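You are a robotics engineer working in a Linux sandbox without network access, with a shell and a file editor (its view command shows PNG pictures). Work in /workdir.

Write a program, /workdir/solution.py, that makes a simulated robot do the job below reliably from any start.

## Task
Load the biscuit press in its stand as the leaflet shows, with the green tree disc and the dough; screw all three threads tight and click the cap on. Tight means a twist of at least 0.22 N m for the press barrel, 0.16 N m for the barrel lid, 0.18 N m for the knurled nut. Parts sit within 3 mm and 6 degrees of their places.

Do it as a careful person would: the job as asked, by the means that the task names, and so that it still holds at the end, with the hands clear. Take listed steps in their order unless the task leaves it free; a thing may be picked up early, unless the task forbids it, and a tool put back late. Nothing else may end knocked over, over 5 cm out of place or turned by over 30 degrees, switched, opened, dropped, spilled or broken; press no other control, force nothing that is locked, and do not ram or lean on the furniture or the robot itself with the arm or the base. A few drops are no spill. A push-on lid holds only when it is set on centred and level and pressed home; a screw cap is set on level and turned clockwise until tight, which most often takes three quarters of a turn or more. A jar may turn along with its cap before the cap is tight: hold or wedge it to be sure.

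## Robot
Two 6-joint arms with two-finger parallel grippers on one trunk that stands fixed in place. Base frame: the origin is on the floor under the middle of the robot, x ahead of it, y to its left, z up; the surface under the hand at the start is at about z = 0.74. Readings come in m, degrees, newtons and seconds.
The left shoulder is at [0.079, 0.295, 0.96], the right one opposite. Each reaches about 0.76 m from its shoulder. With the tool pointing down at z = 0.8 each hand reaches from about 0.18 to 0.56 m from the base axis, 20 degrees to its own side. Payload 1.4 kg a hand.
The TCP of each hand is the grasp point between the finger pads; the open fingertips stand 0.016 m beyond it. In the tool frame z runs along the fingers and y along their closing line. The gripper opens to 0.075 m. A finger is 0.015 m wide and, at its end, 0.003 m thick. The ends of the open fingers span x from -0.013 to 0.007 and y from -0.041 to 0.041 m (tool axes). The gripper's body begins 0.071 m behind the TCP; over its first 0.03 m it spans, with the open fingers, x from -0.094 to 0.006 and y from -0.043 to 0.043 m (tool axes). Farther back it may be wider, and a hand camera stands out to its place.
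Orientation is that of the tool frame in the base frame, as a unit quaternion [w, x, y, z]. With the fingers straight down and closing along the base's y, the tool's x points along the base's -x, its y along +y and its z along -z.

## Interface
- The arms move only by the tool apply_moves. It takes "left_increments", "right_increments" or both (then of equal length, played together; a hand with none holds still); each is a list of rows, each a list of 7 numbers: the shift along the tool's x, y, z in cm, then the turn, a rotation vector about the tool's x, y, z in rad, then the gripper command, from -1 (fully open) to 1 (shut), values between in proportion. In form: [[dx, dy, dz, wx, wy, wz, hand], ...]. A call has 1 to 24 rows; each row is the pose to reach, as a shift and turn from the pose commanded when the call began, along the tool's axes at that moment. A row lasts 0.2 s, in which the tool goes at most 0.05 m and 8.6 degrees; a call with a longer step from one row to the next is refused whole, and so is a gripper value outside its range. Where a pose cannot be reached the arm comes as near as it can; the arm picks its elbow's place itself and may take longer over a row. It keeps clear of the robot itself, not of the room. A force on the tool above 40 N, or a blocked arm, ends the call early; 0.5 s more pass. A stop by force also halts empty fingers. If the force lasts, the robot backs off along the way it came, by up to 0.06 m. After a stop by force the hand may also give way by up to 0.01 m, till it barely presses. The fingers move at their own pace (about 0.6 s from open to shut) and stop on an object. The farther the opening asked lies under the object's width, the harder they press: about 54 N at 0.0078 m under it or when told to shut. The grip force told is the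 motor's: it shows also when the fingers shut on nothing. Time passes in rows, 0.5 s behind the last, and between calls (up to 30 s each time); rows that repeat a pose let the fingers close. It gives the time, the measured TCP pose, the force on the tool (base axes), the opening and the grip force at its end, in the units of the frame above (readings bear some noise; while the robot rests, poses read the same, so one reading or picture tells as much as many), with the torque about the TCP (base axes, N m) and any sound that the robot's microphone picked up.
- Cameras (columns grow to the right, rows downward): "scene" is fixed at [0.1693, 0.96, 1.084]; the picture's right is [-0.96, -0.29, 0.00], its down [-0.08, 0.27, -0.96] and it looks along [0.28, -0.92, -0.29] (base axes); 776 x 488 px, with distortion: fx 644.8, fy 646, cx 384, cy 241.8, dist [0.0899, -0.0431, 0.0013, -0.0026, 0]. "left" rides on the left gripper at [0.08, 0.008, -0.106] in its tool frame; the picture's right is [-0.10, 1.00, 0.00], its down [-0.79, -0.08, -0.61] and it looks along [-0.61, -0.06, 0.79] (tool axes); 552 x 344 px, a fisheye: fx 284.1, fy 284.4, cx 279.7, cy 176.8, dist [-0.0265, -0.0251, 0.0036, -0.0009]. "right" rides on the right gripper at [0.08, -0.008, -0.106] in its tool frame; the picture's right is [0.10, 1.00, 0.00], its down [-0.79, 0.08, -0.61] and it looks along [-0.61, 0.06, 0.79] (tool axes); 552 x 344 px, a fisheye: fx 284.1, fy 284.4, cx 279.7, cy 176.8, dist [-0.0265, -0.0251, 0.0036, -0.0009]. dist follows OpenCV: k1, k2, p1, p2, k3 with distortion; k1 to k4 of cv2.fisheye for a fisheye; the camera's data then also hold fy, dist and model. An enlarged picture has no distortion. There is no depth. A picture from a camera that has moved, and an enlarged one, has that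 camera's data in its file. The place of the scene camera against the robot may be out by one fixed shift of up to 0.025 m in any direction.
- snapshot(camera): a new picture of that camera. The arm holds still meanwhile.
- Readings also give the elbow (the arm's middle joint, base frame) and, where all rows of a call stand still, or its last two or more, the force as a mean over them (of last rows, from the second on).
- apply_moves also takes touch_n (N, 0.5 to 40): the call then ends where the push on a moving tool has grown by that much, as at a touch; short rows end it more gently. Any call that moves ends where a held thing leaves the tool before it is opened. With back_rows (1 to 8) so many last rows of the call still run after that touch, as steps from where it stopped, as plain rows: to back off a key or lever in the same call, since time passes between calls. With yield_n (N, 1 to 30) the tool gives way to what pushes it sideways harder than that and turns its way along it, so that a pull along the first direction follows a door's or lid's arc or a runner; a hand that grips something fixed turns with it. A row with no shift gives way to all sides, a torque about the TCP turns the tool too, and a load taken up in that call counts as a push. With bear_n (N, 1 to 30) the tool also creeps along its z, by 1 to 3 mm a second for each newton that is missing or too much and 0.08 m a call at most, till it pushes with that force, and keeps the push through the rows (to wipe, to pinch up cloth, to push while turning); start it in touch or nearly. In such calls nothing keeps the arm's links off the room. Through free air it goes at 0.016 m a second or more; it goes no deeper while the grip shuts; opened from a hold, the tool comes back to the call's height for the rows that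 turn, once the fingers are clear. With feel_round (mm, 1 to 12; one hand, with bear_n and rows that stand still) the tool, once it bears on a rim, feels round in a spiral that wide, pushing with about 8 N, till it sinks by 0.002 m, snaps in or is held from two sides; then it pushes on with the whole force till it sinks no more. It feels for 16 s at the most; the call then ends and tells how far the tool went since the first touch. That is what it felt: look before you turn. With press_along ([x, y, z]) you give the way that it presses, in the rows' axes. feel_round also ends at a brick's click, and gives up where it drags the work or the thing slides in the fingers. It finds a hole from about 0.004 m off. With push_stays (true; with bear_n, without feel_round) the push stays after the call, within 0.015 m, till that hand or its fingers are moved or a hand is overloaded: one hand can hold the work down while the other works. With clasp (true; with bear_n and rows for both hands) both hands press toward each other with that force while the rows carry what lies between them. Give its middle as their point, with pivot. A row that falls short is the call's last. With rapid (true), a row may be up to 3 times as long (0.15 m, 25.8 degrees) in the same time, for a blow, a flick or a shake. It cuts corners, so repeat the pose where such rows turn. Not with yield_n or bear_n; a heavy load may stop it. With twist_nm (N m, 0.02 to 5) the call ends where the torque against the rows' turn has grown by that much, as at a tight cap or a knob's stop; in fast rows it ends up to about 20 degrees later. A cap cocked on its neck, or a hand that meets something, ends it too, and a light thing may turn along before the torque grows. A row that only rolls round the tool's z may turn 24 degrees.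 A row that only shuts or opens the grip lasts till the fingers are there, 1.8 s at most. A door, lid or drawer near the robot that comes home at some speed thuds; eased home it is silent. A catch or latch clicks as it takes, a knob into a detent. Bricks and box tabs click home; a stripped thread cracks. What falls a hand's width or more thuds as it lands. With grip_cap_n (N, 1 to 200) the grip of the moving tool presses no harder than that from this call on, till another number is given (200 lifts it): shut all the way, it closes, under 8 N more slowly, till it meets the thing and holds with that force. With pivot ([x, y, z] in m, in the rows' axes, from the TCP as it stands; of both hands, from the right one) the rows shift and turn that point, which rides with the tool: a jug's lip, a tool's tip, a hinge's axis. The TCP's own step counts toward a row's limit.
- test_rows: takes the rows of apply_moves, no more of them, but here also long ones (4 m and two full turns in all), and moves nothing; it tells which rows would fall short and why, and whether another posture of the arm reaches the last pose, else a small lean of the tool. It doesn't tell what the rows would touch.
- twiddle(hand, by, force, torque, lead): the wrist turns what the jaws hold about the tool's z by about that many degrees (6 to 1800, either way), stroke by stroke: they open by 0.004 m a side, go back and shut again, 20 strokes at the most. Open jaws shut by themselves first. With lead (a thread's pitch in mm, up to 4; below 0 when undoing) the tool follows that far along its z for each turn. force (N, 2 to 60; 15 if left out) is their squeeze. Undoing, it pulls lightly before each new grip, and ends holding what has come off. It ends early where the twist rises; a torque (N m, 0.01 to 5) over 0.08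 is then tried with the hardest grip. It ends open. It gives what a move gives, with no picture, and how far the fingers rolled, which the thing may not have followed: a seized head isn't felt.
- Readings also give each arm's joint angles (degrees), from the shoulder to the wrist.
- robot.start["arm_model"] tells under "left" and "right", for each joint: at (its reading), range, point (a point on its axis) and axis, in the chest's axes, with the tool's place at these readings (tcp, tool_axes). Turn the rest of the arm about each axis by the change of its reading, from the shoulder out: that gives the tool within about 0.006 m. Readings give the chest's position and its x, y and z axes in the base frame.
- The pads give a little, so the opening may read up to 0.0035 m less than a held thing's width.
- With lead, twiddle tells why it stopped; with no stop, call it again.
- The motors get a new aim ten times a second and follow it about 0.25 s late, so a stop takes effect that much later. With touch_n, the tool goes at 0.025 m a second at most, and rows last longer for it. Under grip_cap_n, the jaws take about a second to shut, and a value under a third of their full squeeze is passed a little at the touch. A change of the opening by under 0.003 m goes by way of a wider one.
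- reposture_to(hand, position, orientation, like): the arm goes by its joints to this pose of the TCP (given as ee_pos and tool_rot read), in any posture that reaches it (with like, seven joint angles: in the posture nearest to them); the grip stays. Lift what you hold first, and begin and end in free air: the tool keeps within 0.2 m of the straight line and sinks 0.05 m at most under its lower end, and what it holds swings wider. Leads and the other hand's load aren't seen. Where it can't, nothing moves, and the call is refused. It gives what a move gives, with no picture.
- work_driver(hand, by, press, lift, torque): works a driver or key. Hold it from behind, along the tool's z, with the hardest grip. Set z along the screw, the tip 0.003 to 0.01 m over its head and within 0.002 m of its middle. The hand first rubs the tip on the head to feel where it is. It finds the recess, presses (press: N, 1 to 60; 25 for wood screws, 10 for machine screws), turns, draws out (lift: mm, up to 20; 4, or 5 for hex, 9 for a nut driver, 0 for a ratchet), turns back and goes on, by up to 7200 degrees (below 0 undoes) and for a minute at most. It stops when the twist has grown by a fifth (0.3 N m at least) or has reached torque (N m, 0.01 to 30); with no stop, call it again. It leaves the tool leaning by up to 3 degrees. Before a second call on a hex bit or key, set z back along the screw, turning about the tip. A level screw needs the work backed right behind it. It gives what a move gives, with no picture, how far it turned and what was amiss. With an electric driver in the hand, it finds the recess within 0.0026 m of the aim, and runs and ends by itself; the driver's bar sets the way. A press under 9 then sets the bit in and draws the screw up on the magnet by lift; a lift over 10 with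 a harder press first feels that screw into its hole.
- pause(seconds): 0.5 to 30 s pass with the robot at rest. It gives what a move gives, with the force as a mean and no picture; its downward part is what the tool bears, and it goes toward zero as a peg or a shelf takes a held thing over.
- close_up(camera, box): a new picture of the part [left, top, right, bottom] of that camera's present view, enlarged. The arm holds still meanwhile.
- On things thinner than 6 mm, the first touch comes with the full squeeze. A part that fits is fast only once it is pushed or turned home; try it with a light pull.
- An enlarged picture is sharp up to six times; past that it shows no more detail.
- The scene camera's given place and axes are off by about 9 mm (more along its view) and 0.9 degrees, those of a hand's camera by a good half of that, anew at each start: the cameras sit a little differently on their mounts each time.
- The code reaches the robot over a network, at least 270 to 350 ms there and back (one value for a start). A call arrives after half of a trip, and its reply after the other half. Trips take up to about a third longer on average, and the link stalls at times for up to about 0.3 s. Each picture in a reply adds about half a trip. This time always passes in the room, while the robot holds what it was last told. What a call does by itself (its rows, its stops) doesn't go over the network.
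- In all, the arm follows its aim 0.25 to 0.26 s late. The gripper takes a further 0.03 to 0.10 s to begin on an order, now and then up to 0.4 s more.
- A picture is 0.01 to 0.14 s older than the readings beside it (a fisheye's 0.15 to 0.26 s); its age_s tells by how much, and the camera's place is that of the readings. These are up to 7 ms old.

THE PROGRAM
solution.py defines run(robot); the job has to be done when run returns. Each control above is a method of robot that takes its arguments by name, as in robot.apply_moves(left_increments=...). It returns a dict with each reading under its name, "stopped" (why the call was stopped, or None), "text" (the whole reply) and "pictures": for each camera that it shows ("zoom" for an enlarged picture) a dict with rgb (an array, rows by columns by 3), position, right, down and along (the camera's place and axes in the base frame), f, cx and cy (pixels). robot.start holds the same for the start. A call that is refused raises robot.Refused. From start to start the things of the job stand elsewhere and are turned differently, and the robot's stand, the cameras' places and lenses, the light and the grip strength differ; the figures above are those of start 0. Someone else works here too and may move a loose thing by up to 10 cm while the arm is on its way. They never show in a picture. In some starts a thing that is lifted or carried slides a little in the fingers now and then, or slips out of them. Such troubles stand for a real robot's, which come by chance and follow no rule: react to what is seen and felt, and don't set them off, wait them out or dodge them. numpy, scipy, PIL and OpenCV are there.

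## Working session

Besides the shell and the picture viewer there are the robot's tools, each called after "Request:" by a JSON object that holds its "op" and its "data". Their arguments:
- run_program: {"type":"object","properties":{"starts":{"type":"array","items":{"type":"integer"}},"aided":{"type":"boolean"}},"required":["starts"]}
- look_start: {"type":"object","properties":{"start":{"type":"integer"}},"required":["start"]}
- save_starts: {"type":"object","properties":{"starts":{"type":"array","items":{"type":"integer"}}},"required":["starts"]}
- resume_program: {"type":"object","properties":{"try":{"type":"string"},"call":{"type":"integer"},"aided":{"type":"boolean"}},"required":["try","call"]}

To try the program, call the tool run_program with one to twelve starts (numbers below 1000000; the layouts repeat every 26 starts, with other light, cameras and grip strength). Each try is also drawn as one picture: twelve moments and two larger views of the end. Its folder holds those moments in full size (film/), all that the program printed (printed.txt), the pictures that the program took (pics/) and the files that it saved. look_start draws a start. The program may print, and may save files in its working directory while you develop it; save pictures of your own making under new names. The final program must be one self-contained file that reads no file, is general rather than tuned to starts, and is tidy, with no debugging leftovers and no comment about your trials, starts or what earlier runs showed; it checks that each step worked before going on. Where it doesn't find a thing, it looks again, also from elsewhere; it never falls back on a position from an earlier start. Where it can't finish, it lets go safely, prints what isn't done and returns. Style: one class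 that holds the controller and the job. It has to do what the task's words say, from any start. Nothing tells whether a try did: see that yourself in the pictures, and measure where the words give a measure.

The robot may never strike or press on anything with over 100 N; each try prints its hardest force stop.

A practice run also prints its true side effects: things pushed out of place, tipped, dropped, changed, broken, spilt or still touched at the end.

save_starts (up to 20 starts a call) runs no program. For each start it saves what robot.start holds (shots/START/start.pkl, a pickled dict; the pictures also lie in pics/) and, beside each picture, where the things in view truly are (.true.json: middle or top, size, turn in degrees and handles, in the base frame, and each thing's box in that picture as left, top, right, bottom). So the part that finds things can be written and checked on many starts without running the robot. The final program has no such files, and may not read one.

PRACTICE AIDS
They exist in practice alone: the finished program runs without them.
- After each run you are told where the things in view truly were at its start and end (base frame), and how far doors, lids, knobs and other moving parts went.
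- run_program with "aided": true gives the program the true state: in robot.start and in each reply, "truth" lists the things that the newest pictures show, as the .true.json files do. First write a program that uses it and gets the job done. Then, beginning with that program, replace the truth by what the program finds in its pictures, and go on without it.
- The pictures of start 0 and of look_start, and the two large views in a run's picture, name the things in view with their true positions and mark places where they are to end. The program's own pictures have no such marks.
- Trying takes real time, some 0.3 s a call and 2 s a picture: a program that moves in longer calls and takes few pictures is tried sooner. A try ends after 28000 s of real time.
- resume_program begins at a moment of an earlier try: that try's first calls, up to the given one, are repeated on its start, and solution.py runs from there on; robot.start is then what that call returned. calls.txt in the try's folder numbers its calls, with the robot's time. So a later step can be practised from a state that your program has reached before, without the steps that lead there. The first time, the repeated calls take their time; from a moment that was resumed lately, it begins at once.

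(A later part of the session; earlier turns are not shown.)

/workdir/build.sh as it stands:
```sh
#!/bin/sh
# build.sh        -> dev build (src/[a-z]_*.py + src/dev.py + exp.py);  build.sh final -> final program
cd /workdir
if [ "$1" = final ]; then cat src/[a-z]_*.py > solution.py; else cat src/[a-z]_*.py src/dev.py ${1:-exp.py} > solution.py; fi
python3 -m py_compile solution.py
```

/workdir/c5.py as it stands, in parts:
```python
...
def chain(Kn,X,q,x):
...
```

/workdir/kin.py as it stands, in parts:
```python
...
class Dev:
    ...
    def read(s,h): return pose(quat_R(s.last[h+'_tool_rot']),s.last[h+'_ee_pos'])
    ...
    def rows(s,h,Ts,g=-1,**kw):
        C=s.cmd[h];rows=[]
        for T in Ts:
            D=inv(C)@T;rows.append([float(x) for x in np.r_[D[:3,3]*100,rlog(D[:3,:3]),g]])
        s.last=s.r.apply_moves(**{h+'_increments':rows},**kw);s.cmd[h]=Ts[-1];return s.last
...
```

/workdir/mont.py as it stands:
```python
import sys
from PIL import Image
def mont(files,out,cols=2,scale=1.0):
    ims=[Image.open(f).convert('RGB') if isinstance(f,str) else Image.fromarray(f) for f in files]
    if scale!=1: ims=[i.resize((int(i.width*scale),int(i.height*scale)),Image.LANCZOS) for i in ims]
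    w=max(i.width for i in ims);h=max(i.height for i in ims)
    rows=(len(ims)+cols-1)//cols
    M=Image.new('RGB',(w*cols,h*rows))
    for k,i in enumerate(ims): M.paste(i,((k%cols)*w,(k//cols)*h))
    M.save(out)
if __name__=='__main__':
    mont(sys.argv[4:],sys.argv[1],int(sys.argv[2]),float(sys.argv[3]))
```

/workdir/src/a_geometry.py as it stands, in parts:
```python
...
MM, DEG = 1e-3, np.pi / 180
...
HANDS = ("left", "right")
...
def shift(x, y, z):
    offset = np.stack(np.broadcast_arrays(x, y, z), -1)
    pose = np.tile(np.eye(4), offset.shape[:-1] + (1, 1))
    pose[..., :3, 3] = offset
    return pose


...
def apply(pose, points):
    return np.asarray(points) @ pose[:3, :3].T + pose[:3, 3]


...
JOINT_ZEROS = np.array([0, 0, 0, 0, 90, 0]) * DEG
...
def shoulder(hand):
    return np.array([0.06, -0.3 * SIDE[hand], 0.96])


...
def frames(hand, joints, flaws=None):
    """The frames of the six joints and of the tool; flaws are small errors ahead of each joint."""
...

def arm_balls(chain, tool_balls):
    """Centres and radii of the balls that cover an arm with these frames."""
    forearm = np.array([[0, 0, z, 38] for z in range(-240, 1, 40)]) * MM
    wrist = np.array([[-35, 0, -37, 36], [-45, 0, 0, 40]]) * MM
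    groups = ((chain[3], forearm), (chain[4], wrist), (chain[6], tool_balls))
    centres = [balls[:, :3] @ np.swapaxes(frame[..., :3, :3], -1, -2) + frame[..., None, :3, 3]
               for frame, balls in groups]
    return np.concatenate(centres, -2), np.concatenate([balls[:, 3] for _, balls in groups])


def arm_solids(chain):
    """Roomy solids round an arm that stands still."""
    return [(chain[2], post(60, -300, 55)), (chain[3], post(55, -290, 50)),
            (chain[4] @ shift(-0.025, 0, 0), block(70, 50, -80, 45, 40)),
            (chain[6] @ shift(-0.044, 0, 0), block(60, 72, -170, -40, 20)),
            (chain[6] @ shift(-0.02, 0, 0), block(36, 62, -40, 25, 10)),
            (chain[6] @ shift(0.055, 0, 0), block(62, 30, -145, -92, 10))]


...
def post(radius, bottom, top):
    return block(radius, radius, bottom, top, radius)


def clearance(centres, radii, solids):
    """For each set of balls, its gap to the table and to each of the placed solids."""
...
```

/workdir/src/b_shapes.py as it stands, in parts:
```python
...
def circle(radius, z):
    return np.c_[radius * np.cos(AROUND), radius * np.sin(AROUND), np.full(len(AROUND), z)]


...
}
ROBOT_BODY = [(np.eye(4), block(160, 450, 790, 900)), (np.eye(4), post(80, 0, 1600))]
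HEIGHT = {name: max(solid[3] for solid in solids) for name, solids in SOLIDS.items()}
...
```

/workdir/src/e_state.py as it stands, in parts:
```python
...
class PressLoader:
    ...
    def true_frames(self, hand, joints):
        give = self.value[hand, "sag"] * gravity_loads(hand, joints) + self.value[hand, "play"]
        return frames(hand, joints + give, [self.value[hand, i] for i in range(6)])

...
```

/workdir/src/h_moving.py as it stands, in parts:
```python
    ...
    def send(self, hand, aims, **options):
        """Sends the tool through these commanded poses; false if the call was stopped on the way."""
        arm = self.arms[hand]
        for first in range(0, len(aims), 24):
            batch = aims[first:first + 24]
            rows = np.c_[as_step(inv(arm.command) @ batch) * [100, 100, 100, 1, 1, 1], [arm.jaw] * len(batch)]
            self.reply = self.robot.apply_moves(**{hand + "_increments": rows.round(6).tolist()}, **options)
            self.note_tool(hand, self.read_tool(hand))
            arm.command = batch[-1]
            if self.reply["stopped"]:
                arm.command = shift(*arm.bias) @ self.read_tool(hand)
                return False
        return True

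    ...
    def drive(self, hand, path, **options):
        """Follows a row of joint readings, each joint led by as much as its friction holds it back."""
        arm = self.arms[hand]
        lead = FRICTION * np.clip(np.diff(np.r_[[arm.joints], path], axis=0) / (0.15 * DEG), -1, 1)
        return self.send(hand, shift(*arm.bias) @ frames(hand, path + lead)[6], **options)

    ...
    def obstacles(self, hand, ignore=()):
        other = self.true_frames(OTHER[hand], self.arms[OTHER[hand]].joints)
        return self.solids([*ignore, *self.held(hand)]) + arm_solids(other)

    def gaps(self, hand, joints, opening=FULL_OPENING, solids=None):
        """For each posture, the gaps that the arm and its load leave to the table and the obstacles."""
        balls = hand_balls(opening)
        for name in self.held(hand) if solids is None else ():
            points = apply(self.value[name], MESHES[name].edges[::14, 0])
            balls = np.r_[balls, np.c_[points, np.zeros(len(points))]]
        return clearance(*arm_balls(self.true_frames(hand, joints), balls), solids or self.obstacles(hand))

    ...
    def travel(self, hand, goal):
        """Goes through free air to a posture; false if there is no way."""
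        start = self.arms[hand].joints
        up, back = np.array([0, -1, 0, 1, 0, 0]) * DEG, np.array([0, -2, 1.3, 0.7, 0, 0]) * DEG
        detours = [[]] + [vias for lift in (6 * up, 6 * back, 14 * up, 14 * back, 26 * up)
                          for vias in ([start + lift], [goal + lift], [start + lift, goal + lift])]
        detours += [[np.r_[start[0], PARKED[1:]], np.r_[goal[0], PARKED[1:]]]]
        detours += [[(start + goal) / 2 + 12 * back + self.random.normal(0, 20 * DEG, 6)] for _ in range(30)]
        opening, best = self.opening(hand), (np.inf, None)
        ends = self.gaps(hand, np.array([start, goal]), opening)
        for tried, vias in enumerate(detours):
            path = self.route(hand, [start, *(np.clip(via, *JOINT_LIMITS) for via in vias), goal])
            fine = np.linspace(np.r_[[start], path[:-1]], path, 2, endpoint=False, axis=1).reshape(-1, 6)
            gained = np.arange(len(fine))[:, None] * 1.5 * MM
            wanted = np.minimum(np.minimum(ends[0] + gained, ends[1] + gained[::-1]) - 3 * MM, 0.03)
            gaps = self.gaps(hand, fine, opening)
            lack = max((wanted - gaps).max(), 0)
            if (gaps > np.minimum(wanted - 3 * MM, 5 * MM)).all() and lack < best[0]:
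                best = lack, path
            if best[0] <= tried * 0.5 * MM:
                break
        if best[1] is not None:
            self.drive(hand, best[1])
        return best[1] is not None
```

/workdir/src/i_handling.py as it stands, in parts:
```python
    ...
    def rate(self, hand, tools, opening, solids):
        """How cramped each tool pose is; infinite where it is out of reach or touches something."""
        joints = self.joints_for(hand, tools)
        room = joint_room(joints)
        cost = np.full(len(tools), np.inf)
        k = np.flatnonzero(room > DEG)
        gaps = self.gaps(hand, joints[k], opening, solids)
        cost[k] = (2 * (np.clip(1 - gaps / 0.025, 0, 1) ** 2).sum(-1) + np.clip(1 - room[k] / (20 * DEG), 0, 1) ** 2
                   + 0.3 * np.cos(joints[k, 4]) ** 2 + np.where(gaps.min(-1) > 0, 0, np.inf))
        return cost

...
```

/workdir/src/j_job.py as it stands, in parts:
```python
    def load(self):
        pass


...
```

```bash
cd /workdir && sed -n '/checkpoint cal/,$p' runs/012_start0/log.txt | cut -c1-200 | head -120
```

```text
== checkpoint cal call 34 time 67.4 real 45
PLAN ring left 3.2275017011236216 25.0
   #37 l sees ring n 220 score 0.44 sur 1.5 [-3.5 -1.8 -1.5 -0.1  0.1 -0.5] err [-2.1  2.8 -0. ]
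   #38 apply_moves left hand out of reach, approached as far as the arm can: row 1 (row 1: the arm would meet the robot's body; short by 0.009 m and 0.0 degrees) 
   #39 l sees ring n 220 score 0.44 sur 0.3 [-0.2  0.5 -0.7 -0.   0.1  0. ] err [-1.9  2.8 -0.1]
Traceback (most recent call last):
  File "solution.py", line 996, in run
    try: experiment(d)
         ~~~~~~~~~~^^^
  File "solution.py", line 1011, in experiment
    d.pick(name,p);print('width',d.opening(p.hand),d.reply[p.hand+'_grip_force'],'in hand',as_step(p.grip@d.value[name])*U)
    ~~~~~~^^^^^^^^
  File "solution.py", line 871, in pick
    self.glide(hand, rise(0.006) @ self.pose(name) @ plan.grip)
    ~~~~~~~~~~^^^^^^^^^^^^^^^^^^^^^^^^^^^^^^^^^^^^^^^^^^^^^^^^^
  File "solution.py", line 759, in glide
    return self.drive(hand, self.joints_for(hand, poses), **options)
           ~~~~~~~~~~^^^^^^^^^^^^^^^^^^^^^^^^^^^^^^^^^^^^^^^^^^^^^^^
  File "solution.py", line 751, in drive
    return self.send(hand, shift(*arm.bias) @ frames(hand, path + lead)[6], **options)
           ~~~~~~~~~^^^^^^^^^^^^^^^^^^^^^^^^^^^^^^^^^^^^^^^^^^^^^^^^^^^^^^^^^^^^^^^^^^
  File "solution.py", line 962, in send
    q0 = self.arms[hand].joints; ok = super().send(hand, aims, **o); a = self.arms[hand]
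                                      ~~~~~~~~~~~~^^^^^^^^^^^^^^^^^
  File "solution.py", line 732, in send
    self.reply = self.robot.apply_moves(**{hand + "_increments": rows.round(6).tolist()}, **options)
                 ~~~~~~~~~~~~~~~~~~~~~~^^^^^^^^^^^^^^^^^^^^^^^^^^^^^^^^^^^^^^^^^^^^^^^^^^^^^^^^^^^^^
  File "solution.py", line 951, in call
    t0 = time.time(); r = getattr(s.r, name)(**kw); s.real += time.time() - t0; s.n += 1; s.take(r); s.pics += name == 'close_up'
                          ~~~~~~~~~~~~~~~~~~^^^^^^
Refused: row 1 steps farther than a row can; nothing moved
```

```bash
cd /workdir && cat > shw.py <<'EOF'
"""shw.py RUN scale cols n1 n2 ... : shots with their fits -> v/a.png"""
import sys,pickle,cv2,numpy as np
from mont import mont
def draw(run,n,marks=True):
    im=cv2.imread(f'runs/{run}/d/{n:04d}.png')[...,::-1].copy();z=pickle.load(open(f'runs/{run}/d/{n:04d}.pkl','rb'))
    for k,f in z['fits'].items() if marks else ():
        for u,w in zip(f['pixels'],f['w']): cv2.circle(im,tuple(np.round(u*8).astype(int)),5,((0,255,0) if f['ok'] else (255,255,0)) if w>.3 else(255,0,255),-1,cv2.LINE_AA,3)
    cv2.putText(im,f'{n} {z["hand"]}',(5,20),0,.6,(255,255,0),2);return im
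if __name__=='__main__':
    mont([draw(sys.argv[1],abs(int(n)),int(n)>0) for n in sys.argv[4:]],'v/a.png',int(sys.argv[3]),float(sys.argv[2]))
EOF
python3 - <<'EOF'
exec(open('/workdir/src/a_geometry.py').read())
import pickle
np.set_printoptions(suppress=True,linewidth=200,precision=3)
R=pickle.load(open('/workdir/runs/012_start0/rows.pkl','rb'))
for r in R[-3:]:
    print(r['n'],len(r['aims']),r['q0']/DEG,r['aims'][0]/DEG,r['q']/DEG)
    for q in (r['aims'][0],r['q']):
        F=frames('left',q);print([f[:3,3] for f in F[2:]],apply(F[6],[.089,0,-.118]))
EOF
python3 shw.py 012_start0 0.8 2 37 39
```

```text
36 8 [-14.805 -30.559 115.126  55.336  90.085  -0.041] [-13.442 -27.03  118.928  52.544  89.671   0.516] [ -4.835  -6.264 142.559  35.351  88.909   2.491]
[array([-0.037,  0.277,  1.195]), array([0.203, 0.334, 1.247]), array([0.245, 0.344, 1.187]), array([0.245, 0.344, 1.187]), array([0.304, 0.357, 1.026])] [0.167 0.324 1.07 ]
[array([0.051, 0.299, 1.222]), array([0.263, 0.317, 1.087]), array([0.274, 0.318, 1.013]), array([0.274, 0.318, 1.013]), array([0.255, 0.311, 0.843])] [0.15  0.301 0.947]
38 18 [ -4.901  -6.196 142.691  35.293  88.797   2.376] [ -4.901 -12.746 142.691  41.623  88.797   2.376] [ -4.962  -9.203 142.673  39.102  88.805   2.469]
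[array([0.022, 0.297, 1.217]), array([0.247, 0.316, 1.106]), array([0.258, 0.317, 1.033]), array([0.258, 0.317, 1.033]), array([0.24 , 0.31 , 0.862])] [0.135 0.3   0.966]
[array([0.038, 0.298, 1.221]), array([0.256, 0.317, 1.096]), array([0.266, 0.318, 1.022]), array([0.266, 0.318, 1.022]), array([0.244, 0.311, 0.852])] [0.141 0.3   0.957]
40 2 [ -4.896  -9.258 142.656  39.125  88.807   2.399] [  3.782  12.69  135.964  34.364 113.407  98.205] [ -4.906  -9.319 142.734  39.041  88.81    2.526]
[array([0.138, 0.295, 1.218]), array([0.316, 0.283, 1.04 ]), array([0.312, 0.283, 0.966]), array([0.312, 0.283, 0.966]), array([0.311, 0.31 , 0.796])] [0.319 0.181 0.868]
[array([0.037, 0.298, 1.221]), array([0.256, 0.317, 1.096]), array([0.265, 0.318, 1.022]), array([0.265, 0.318, 1.022]), array([0.244, 0.31 , 0.852])] [0.141 0.3   0.957]
```

View /workdir/v/a.png

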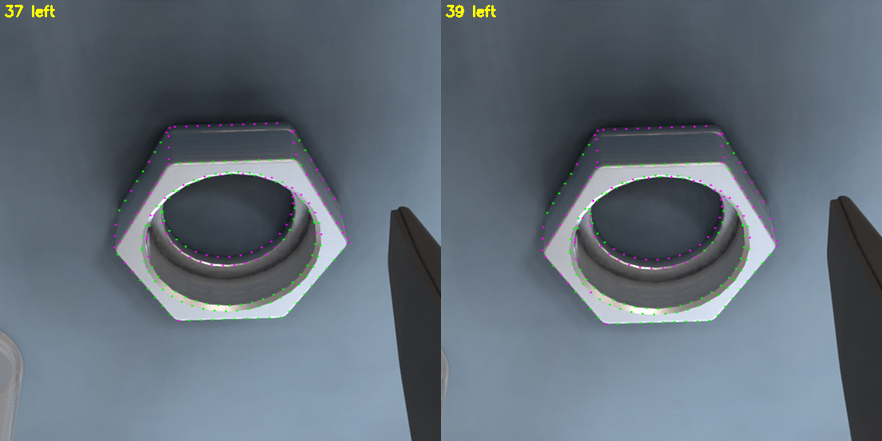

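```bash
cd /workdir && python3 - <<'EOF'
s=open('src/a_geometry.py').read()
a=s.index('def arm_balls');b=s.index('def arm_solids')
s=s[:a]+'''def carried(frame, balls):
    return balls[:, :3] @ np.swapaxes(frame[..., :3, :3], -1, -2) + frame[..., None, :3, 3]


def arm_gaps(chain, tool_balls, solids):
    """The gaps from an arm with these frames to the table, to each solid and to its own upper arm."""
    forearm = np.array([[0, 0, z, 38] for z in range(-200, 1, 40)]) * MM
    wrist = np.array([[-35, 0, -37, 36], [-45, 0, 0, 40]]) * MM
    centres = [carried(chain[3], forearm), carried(chain[4], wrist), carried(chain[6], tool_balls)]
    room = clearance(np.concatenate(centres, -2), np.r_[forearm, wrist, tool_balls][:, 3], solids)
    own = clearance(carried(inv(chain[2]) @ chain[6], tool_balls), tool_balls[:, 3], [(np.eye(4), post(50, -300, 40))])
    return np.concatenate([room, own[..., 1:]], -1)


'''+s[b:]
open('src/a_geometry.py','w').write(s)
s=open('src/b_shapes.py').read()
s=s.replace("(np.eye(4), post(80, 0, 1600))]","(np.eye(4), post(80, 0, 1600)),\n              *((shift(*shoulder(hand)), post(70, -100, 50)) for hand in HANDS)]")
open('src/b_shapes.py','w').write(s)
s=open('src/h_moving.py').read()
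s=s.replace("clearance(*arm_balls(self.true_frames(hand, joints), balls), solids or self.obstacles(hand))","arm_gaps(self.true_frames(hand, joints), balls, solids or self.obstacles(hand))")
s=s.replace('if self.reply["stopped"]:','if self.reply["stopped"] or "out of reach" in self.reply["text"]:')
s=s.replace('''        if best[1] is not None:
            self.drive(hand, best[1])
        return best[1] is not None
''','''        return best[1] is not None and self.drive(hand, best[1])
''')
open('src/h_moving.py','w').write(s)
s=open('src/i_handling.py').read()
s=s.replace("+ 0.3 * np.cos(joints[k, 4]) ** 2 +","+ 0.1 * ((joints[k] - JOINT_ZEROS)[:, 4:] ** 2).sum(1) +")
open('src/i_handling.py','w').write(s)
EOF
./build.sh
```

```text
(no output)
```

Request:
{"op": "run_program", "data": {"starts": [0], "aided": true}}

```text
start 0: the program ran to its end; ended at 240 s after 150 calls; force stops 0; side effects: none; picture: runs/013_start0/film.png
truly, at the start (base frame, m): filling stand middle [0.421, 0.078, 0.752], turned 164.0 degrees; disc ring middle [0.31, 0.33, 0.749], turned -86.0 degrees; tree disc middle [0.523, 0.338, 0.76], turned -80.0 degrees; chilled dough roll middle [0.489, 0.523, 0.772], turned -20.0 degrees; press plunger middle [0.366, -0.205, 0.807], turned -42.0 degrees; finger bar middle [0.523, -0.134, 0.744], turned -121.0 degrees; press barrel middle [0.377, 0.243, 0.785], turned -148.0 degrees; barrel lid middle [0.592, 0.155, 0.757], turned -73.0 degrees; knurled nut middle [0.287, -0.14, 0.746], turned -178.0 degrees; push cap middle [0.37, -0.078, 0.753], turned -21.0 degrees; heart disc middle [0.536, 0.261, 0.76], turned -80.0 degrees; disc rest middle [0.523, 0.338, 0.749], turned -80.0 degrees; star disc middle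 [0.51, 0.415, 0.76], turned -80.0 degrees; dough coaster middle [0.35, 0.475, 0.743], turned -90.0 degrees
truly, at the end (base frame, m): filling stand middle [0.421, 0.078, 0.752], turned 164.0 degrees; disc ring middle [0.422, 0.078, 0.763], turned -136.0 degrees; tree disc middle [0.422, 0.078, 0.76], turned -85.0 degrees; chilled dough roll middle [0.489, 0.523, 0.772], turned -20.0 degrees; press plunger middle [0.366, -0.205, 0.807], turned -42.0 degrees; finger bar middle [0.523, -0.134, 0.744], turned -121.0 degrees; press barrel middle [0.315, 0.275, 0.785], turned -148.0 degrees; barrel lid middle [0.592, 0.155, 0.757], turned -73.0 degrees; knurled nut middle [0.287, -0.14, 0.746], turned -178.0 degrees; push cap middle [0.37, -0.078, 0.753], turned -21.0 degrees; heart disc middle [0.536, 0.261, 0.76], turned -80.0 degrees; disc rest middle [0.523, 0.338, 0.749], turned -80.0 degrees; star disc middle [0.51, 0.415, 0.76], turned -80.0 degrees; dough coaster middle [0.35, 0.475, 0.743], turned -90.0 degrees; biscuit press leaflet middle [0.779, 0.031, 0.873], turned -100.0 degrees
calls 150 pics 52 real 159 in calls 152
```

```bash
cd /workdir && sed -n '/checkpoint cal/,$p' runs/013_start0/log.txt | cut -c1-200 | head -120
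```

```text
== checkpoint cal call 34 time 68.8 real 40
PLAN ring left 3.690226323846102 15.0
   #37 l sees ring n 231 score 0.51 sur 1.8 [-4.4 -1.5 -1.8 -0.   0.1 -0.3] err [-2.   3.7 -0. ]
   #39 l sees ring n 215 score 0.45 sur 6.9 [-2.2  0.4 -0.9  0.   0.1  0. ] err [-2.3  4.4 -0. ]
   #42 l sees ring n 217 score 0.43 sur 1.7 [-0.3  1.1 -1.4 -0.   0.  -0. ] err [-2.5  4.4 -0.1]
   #46 l sees ring n 203 score 0.42 sur 0.9 [-0.4  1.  -1.1  0.1  0.3 -0.2] err [-1.7  3.6  0.2]
width 0.0547 54.5 in hand [-0.31  0.33  0.06 -0.1   0.31 -0.43]
   #50 r sees stand n 183 score 0.49 sur 3.5 [ 2.5 -0.9 -1.5 -0.1 -0.2  0.2] err [-0.   1.3  0. ]
   #50 r sees ring n 124 score 0.42 sur 1.2 [ 1.5  1.1  0.3 -0.4  0.3  0.1] err [-0.1  2.4 -0.4]
   #51 l sees stand n 172 score 0.74 sur 4.7 [-0.8 -1.4 -0.3 -0.   0.1  0.3] err [-0.7  1.6  0. ]
   #51 l sees ring n 204 score 0.47 sur 0.6 [-0.3  0.4 -0.7 -0.1 -0.   0.1] err [-1.   1.5 -0.1]
   #55 r sees stand n 148 score 0.48 sur 0.5 [-0.1 -0.4 -0.3 -0.1  0.  -0. ] err [-0.7  1.8  0. ]
   #55 r sees ring n 122 score 0.45 sur 0.2 [ 0.9  0.3  0.4  0.  -0.  -0. ] err [-1.   0.4 -0.4]
   #56 l sees stand n 158 score 0.77 sur 1.0 [ 0.1  0.4  0.1 -0.   0.   0.1] err [-0.7  1.8  0. ]
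   #56 l sees ring n 204 score 0.48 sur 0.4 [-0.3  0.5 -0.6 -0.   0.   0. ] err [-0.7  1.1  0.3]
>> ring in stand [ 0.06 -0.33 26.3  -0.01  0.04 -0.  ] {'centre': [0.421, 0.079, 0.775], 'yaw': -136.0, 'tilt': 0} [0.421, 0.078, 0.752] 164.0
== checkpoint ring_over call 56 time 101.9 real 67
   #57 left 4 {} p [418.46  80.34 782.99] lag [-1.61  1.39 -4.46] F [-0.6, 0.3, 1.6] M [0.04, -0.01, 0.01] w 0.0547 54.1
   #61 r sees stand n 161 score 0.56 sur 1.5 [-0.2 -0.3  0.1 -0.1  0.1  0. ] err [-0.6  1.9  0. ]
   #61 r sees ring n 140 score 0.58 sur 0.5 [-1.2  0.  -0.2  0.1 -0.1 -0. ] err [-1.3  0.8  0.2]
   #62 l sees stand n 148 score 0.70 sur 6.4 [-0.3  1.4  0.6  0.1  0.1 -0.1] err [-0.4  1.8  0. ]
   #62 l sees ring n 177 score 0.62 sur 0.5 [-0.2  0.2 -0.7  0.1 -0.   0.1] err [-1.1  0.8  0.1]
>> ring in stand [-0.27 -0.05 14.1   0.13  0.1   0.  ] {'centre': [0.422, 0.079, 0.763], 'yaw': -136.0, 'tilt': 0} [0.421, 0.078, 0.752] 164.0
== checkpoint ring call 62 time 109.2 real 73
PLAN disc left 2.295233646322877 35.00000000000003
   #65 l sees disc n 260 score 0.65 sur 2.5 [-6.5 -0.7 -0.7 -0.3  0.1  0.1] err [-1.   5.4 -0. ]
   #67 l sees disc n 260 score 0.87 sur 3.7 [ 0.6 -1.5 -0.5  0.   0.3 -0.1] err [-1.7  4.6 -0. ]
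   #70 l sees disc n 260 score 0.81 sur 24.2 [ 3.  -0.2 -0.2 -0.1  0.2 -0.2] err [-2.2  3.9  0. ]
   #78 l sees disc n 238 score 0.93 sur 0.2 [ 0.3 -0.1  0.2 -0.2 -0.1 -0. ] err [-1.1  3.2  0.3]
width 0.0436 53.8 in hand [ 0.43  0.56  0.69 -0.17 -0.2  -0.04]
   #81 r sees stand n 145 score 0.56 sur 0.4 [ 0.2 -0.3 -0.6 -0.  -0.   0. ] err [-0.6  1.3  0. ]
   #81 r sees ring n 119 score 0.53 sur 0.5 [-1.5 -0.3 -0.7 -0.1 -0.   0.1] err [-1.2  0.3  0.1]
   #81 r sees disc n 112 score 0.82 sur 0.4 [-0.5  0.  -0.6  0.2  0.1 -0. ] err [-0.8  0.8  0.3]
   #82 l sees stand n 137 score 0.83 sur 1.4 [ 0.1 -0.3  0.1  0.1 -0.   0.2] err [-0.6  1.4  0. ]
   #82 l sees ring n 110 score 0.43 sur 0.3 [-0.2  0.2 -0.1 -0.  -0.   0. ] err [-1.2  0.4  0.1]
   #82 l sees disc n 116 score 0.93 sur 0.3 [ 0.2  0.4 -0.1 -0.1 -0.   0. ] err [-0.8  0.9  0. ]
   #88 r sees stand n 150 score 0.58 sur 0.2 [-0.1 -0.2 -0.  -0.1  0.   0. ] err [-0.6  1.5  0. ]
   #88 r MISS ring n 84 score 0.38 sur 0.4 [-1.2 -0.3 -0.5 -0.1 -0.1  0. ] err [-1.2  1.5  0.1]
   #88 r sees disc n 108 score 0.87 sur 0.8 [-0.9  0.8  0.   0.1 -0.   0. ] err [-1.5  0.6 -0.2]
   #89 l sees stand n 159 score 0.83 sur 3.4 [-0.1  0.7  0.3  0.2  0.   0. ] err [-0.6  1.5 -0. ]
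   #89 l MISS ring n 77 score 0.32 sur 0.3 [-0.1  0.1  0.1 -0.1 -0.  -0. ] err [-1.3  1.6  0. ]
   #89 l sees disc n 116 score 0.89 sur 0.1 [ 0.1  0.1 -0.1 -0.  -0.  -0. ] err [-1.   1.2 -0.5]
   #95 r sees stand n 151 score 0.58 sur 0.2 [ 0.  -0.  -0.1 -0.1 -0.   0. ] err [-0.6  1.5 -0. ]
   #95 r sees ring n 84 score 0.40 sur 0.4 [-1.4 -0.4 -0.6 -0.1 -0.1  0. ] err [-1.2  1.6  0. ]
   #95 r sees disc n 107 score 0.86 sur 1.2 [-0.9  0.6  0.   0.1 -0.   0. ] err [-1.3  0.4  0.5]
   #96 l sees stand n 156 score 0.80 sur 5.9 [ 0.4  0.7  0.1  0.2  0.  -0. ] err [-0.7  1.6 -0. ]
   #96 l MISS ring n 77 score 0.34 sur 0.1 [-0.1  0.2 -0.1 -0.   0.  -0. ] err [-1.3  1.7  0. ]
   #96 l sees disc n 118 score 0.90 sur 0.1 [ 0.1  0.2 -0.2 -0.  -0.  -0. ] err [-1.1  1.2  0.3]
   #100 r sees stand n 149 score 0.59 sur 0.1 [-0.  -0.  -0.  -0.1  0.   0. ] err [-0.6  1.6 -0. ]
   #100 r MISS ring n 89 score 0.39 sur 0.3 [-1.2 -0.3 -0.5 -0.   0.   0.1] err [-1.3  1.7  0. ]
   #100 r sees disc n 109 score 0.86 sur 0.2 [-0.7  0.6 -0.2  0.  -0.   0. ] err [-1.6  0.7  0.1]
   #101 l sees stand n 154 score 0.81 sur 5.3 [-0.1  0.7  0.2  0.1  0.   0. ] err [-0.7  1.7 -0. ]
   #101 l MISS ring n 81 score 0.37 sur 0.3 [ 0.   0.   0.1 -0.1  0.  -0. ] err [-1.3  1.8  0. ]
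   #101 l sees disc n 116 score 0.77 sur 0.1 [ 0.1  0.1 -0.1 -0.   0.  -0. ] err [-1.2  1.1 -0.3]
>> disc in stand [-0.32 -0.45 35.24 -0.11 -0.11  0.  ] {'centre': [0.422, 0.079, 0.778], 'yaw': -86.0, 'tilt': 0} [0.421, 0.078, 0.752] 164.0
== checkpoint disc_over call 101 time 168.2 real 116
   #102 left 2 {} p [416.06  82.01 789.79] lag [-2.16  0.91 -6.19] F [-0.7, 0.5, 1.2] M [-0.03, 0.04, -0.04] w 0.0436 53.8
   #106 r sees stand n 159 score 0.59 sur 0.3 [ 0.   0.1  0.1 -0.1 -0.   0. ] err [-0.7  1.7 -0. ]
   #106 r sees ring n 133 score 0.66 sur 0.6 [-1.3 -0.3 -0.7 -0.1 -0.   0. ] err [-1.2  1.8 -0. ]
   #106 r MISS disc n 64 score 0.33 sur 2.9 [ 0.2 -0.3  3.5  0.   0.2  0. ] err [-1.7  1.7  0.5]
   #107 l sees stand n 147 score 0.86 sur 2.8 [-0.2  0.9  0.5  0.1  0.1 -0. ] err [-0.7  1.8  0. ]
   #107 l MISS ring n 142 score 0.40 sur 1.7 [ 0.4 -0.1  0.   0.  -0.  -0. ] err [-1.3  1.9 -0. ]
   #107 l MISS disc n 64 score 0.00 err [-1.7  1.8  0.5]
>> disc in stand [ 0.  0. 18. -0. -0.  0.] {'centre': [0.422, 0.078, 0.76], 'yaw': -85.0, 'tilt': 0} [0.421, 0.078, 0.752] 164.0
== checkpoint disc call 107 time 175.2 real 121
PLAN barrel right 0.0013592001226317989 50.0
   #110 r sees barrel n 252 score 0.47 sur 1.8 [ 1.8 -3.   1.1 -0.1  0.3  0.1] err [-3.1  0.8  0. ]
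   #112 r MISS barrel n 252 score 0.07 sur 0.6 [-0.1 -0.3 -1.2  0.  -0.1 -0. ] err [ 58.9 -31.2   0. ]
   #115 r MISS barrel n 252 score 0.06 sur 0.2 [-0.5  0.2 -0.1 -0.  -0.  -0. ] err [ 58.9 -31.2   0. ]
   #123 r MISS barrel n 152 score 0.05 sur 0.2 [ 0.3 -0.1 -0.3  0.3  0.3  0. ] err [ 58.9 -33.9  31.3]
width 0.0 36.9 in hand [ 3.36  1.31 -1.61  0.39 -0.5  -0.04]
   #126 l sees stand n 132 score 0.66 sur 2.6 [ 0.3  1.5  0.2  0.1 -0.1 -0.2] err [-0.6  1.1  0. ]
   #126 l sees ring n 129 score 0.44 sur 0.5 [ 0.2  0.5 -0.2  0.  -0.1  0. ] err [-1.3  1.2 -0. ]
   #126 l MISS barrel n 186 score 0.12 sur 1.3 [-0.5 -1.8 -0.4  0.5 -0.7  0. ] err [ 104.4 -198.1   40. ]
   #127 r sees stand n 98 score 0.81 sur 1.9 [-0.4  0.6  0.  -0.1 -0.  -0.3] err [-0.7  1.   0. ]
   #127 r sees ring n 136 score 0.70 sur 1.4 [-0.3  0.1 -0.4 -0.1  0.  -0. ] err [-1.3  1.  -0. ]
   #127 r MISS barrel n 149 score 0.07 sur 0.1 [ 0.   0.1 -0.4  0.2  0.2 -0. ] err [ 104.1 -199.4   39.3]
   #133 l sees stand n 131 score 0.67 sur 0.2 [-0.1 -0.  -0.1  0.  -0.1 -0. ] err [-0.7  1.1  0. ]
   #133 l sees ring n 129 score 0.49 sur 0.8 [ 0.1  0.6 -0.1 -0.2  0.  -0.1] err [-1.3  1.1 -0. ]
   #133 l MISS barrel n 182 score 0.08 sur 1.2 [-0.9 -1.1  1.2  0.3 -0.4  0. ] err [ 106.8 -195.2   36. ]
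   #134 r sees stand n 88 score 0.86 sur 4.7 [ 1.2  0.1 -0.4 -0.  -0.1 -0.1] err [-0.6  1.2  0. ]
   #134 r sees ring n 138 score 0.72 sur 0.8 [-0.4 -0.  -0.5 -0.   0.   0. ] err [-1.2  1.2 -0. ]
   #134 r MISS barrel n 150 score 0.07 sur 0.0 [-0.3 -0.1 -0.  -0.2 -0.1 -0. ] err [ 107.7 -196.1   35.9]
   #137 l sees stand n 131 score 0.60 sur 2.4 [ 0.1 -0.3 -0.2  0.  -0.  -0. ] err [-0.6  1.3  0. ]
   #137 l sees ring n 128 score 0.51 sur 0.6 [ 0.   0.9 -0.3 -0.1  0.  -0. ] err [-1.3  1.2 -0. ]
   #137 l MISS barrel n 182 score 0.11 sur 0.0 [ 0.1  0.2  0.1  0.1 -0.   0. ] err [ 105.6 -195.9   34.8]
   #138 r MISS stand n 94 score 0.32 sur 2.2 [ 0.3 -0.2 -0.1 -0.2 -0.1  0.1] err [-0.7  1.3  0. ]
   #138 r MISS ring n 137 score 0.34 sur 1.2 [-0.2 -0.3 -0.1  0.  -0.1  0. ] err [-1.3  1.2 -0. ]
   #138 r MISS barrel n 149 score 0.10 sur 0.1 [ 0.2 -0.2  0.3 -0.1 -0.1  0. ] err [ 105.9 -196.7   34.5]
   #142 l sees stand n 133 score 0.64 sur 1.1 [-0.1 -0.1 -0.2  0.  -0.  -0. ] err [-0.6  1.3  0. ]
   #142 l sees ring n 128 score 0.55 sur 0.6 [ 0.   0.8 -0.2 -0.1  0.  -0.1] err [-1.3  1.2  0. ]
   #142 l MISS barrel n 184 score 0.11 sur 1.0 [-0.9 -1.3 -0.4  0.4 -0.5 -0. ] err [ 105.9 -195.6   35.5]
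   #143 r sees stand n 93 score 0.86 sur 2.7 [ 0.6 -0.3  0.2 -0.  -0.  -0.1] err [-0.6  1.4  0. ]
   #143 r sees ring n 137 score 0.71 sur 0.5 [-0.6 -0.1 -0.5  0.  -0.   0. ] err [-1.3  1.2  0. ]
   #143 r MISS barrel n 152 score 0.09 sur 0.1 [-0.1 -0.2 -0.5 -0.1 -0.  -0. ] err [ 106.4 -196.8   35.1]
>> barrel in stand [-0.13  0.03 35.18 -0.17  0.05  0.  ] {'centre': [0.315, 0.275, 0.785], 'yaw': -148.0, 'tilt': 0} [0.421, 0.078, 0.752] 164.0
== checkpoint barrel_over call 147 time 237.1 real 156
   #148 right 4 {} p [420.13  77.35 826.8 ] lag [-1.88 -1.94 -8.26] F [-0.5, -0.1, 1.2] M [-0.06, 0.0, 0.03] w 0.0 36.9
   #149 l sees stand n 73 score 0.68 sur 0.5 [ 0.1 -0.2  0.   0.  -0.   0.1] err [-0.6  1.4  0. ]
   #149 l sees ring n 128 score 0.58 sur 0.5 [-0.   0.5 -0.1 -0.1  0.  -0. ] err [-1.3  1.2  0. ]
   #149 l MISS barrel n 181 score 0.05 sur 1.9 [-1.8 -1.6  1.   0.2 -0.2  0. ] err [ 107.1 -194.5   28.8]
   #150 r sees stand n 91 score 0.92 sur 1.1 [ 0.4  0.2 -0.4  0.  -0.  -0.1] err [-0.6  1.4  0. ]
   #150 r sees ring n 137 score 0.69 sur 0.7 [-0.6 -0.  -0.5  0.   0.   0. ] err [-1.3  1.3 -0. ]
   #150 r MISS barrel n 119 score 0.06 sur 0.1 [-0.6 -0.1  0.   0.2  0.1 -0. ] err [ 107.5 -195.5   28.4]
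>> barrel in stand [-2.21 -1.07 28.37 -0.57  0.28  0.  ] {'centre': [0.315, 0.275, 0.785], 'yaw': -148.0, 'tilt': 0} [0.421, 0.078, 0.752] 164.0
== checkpoint barrel call 150 time 238.7 real 159
```

```bash
cd /workdir && python3 shw.py 013_start0 0.9 3 46 55 56 106 107 110
```

```text
(no output)
```

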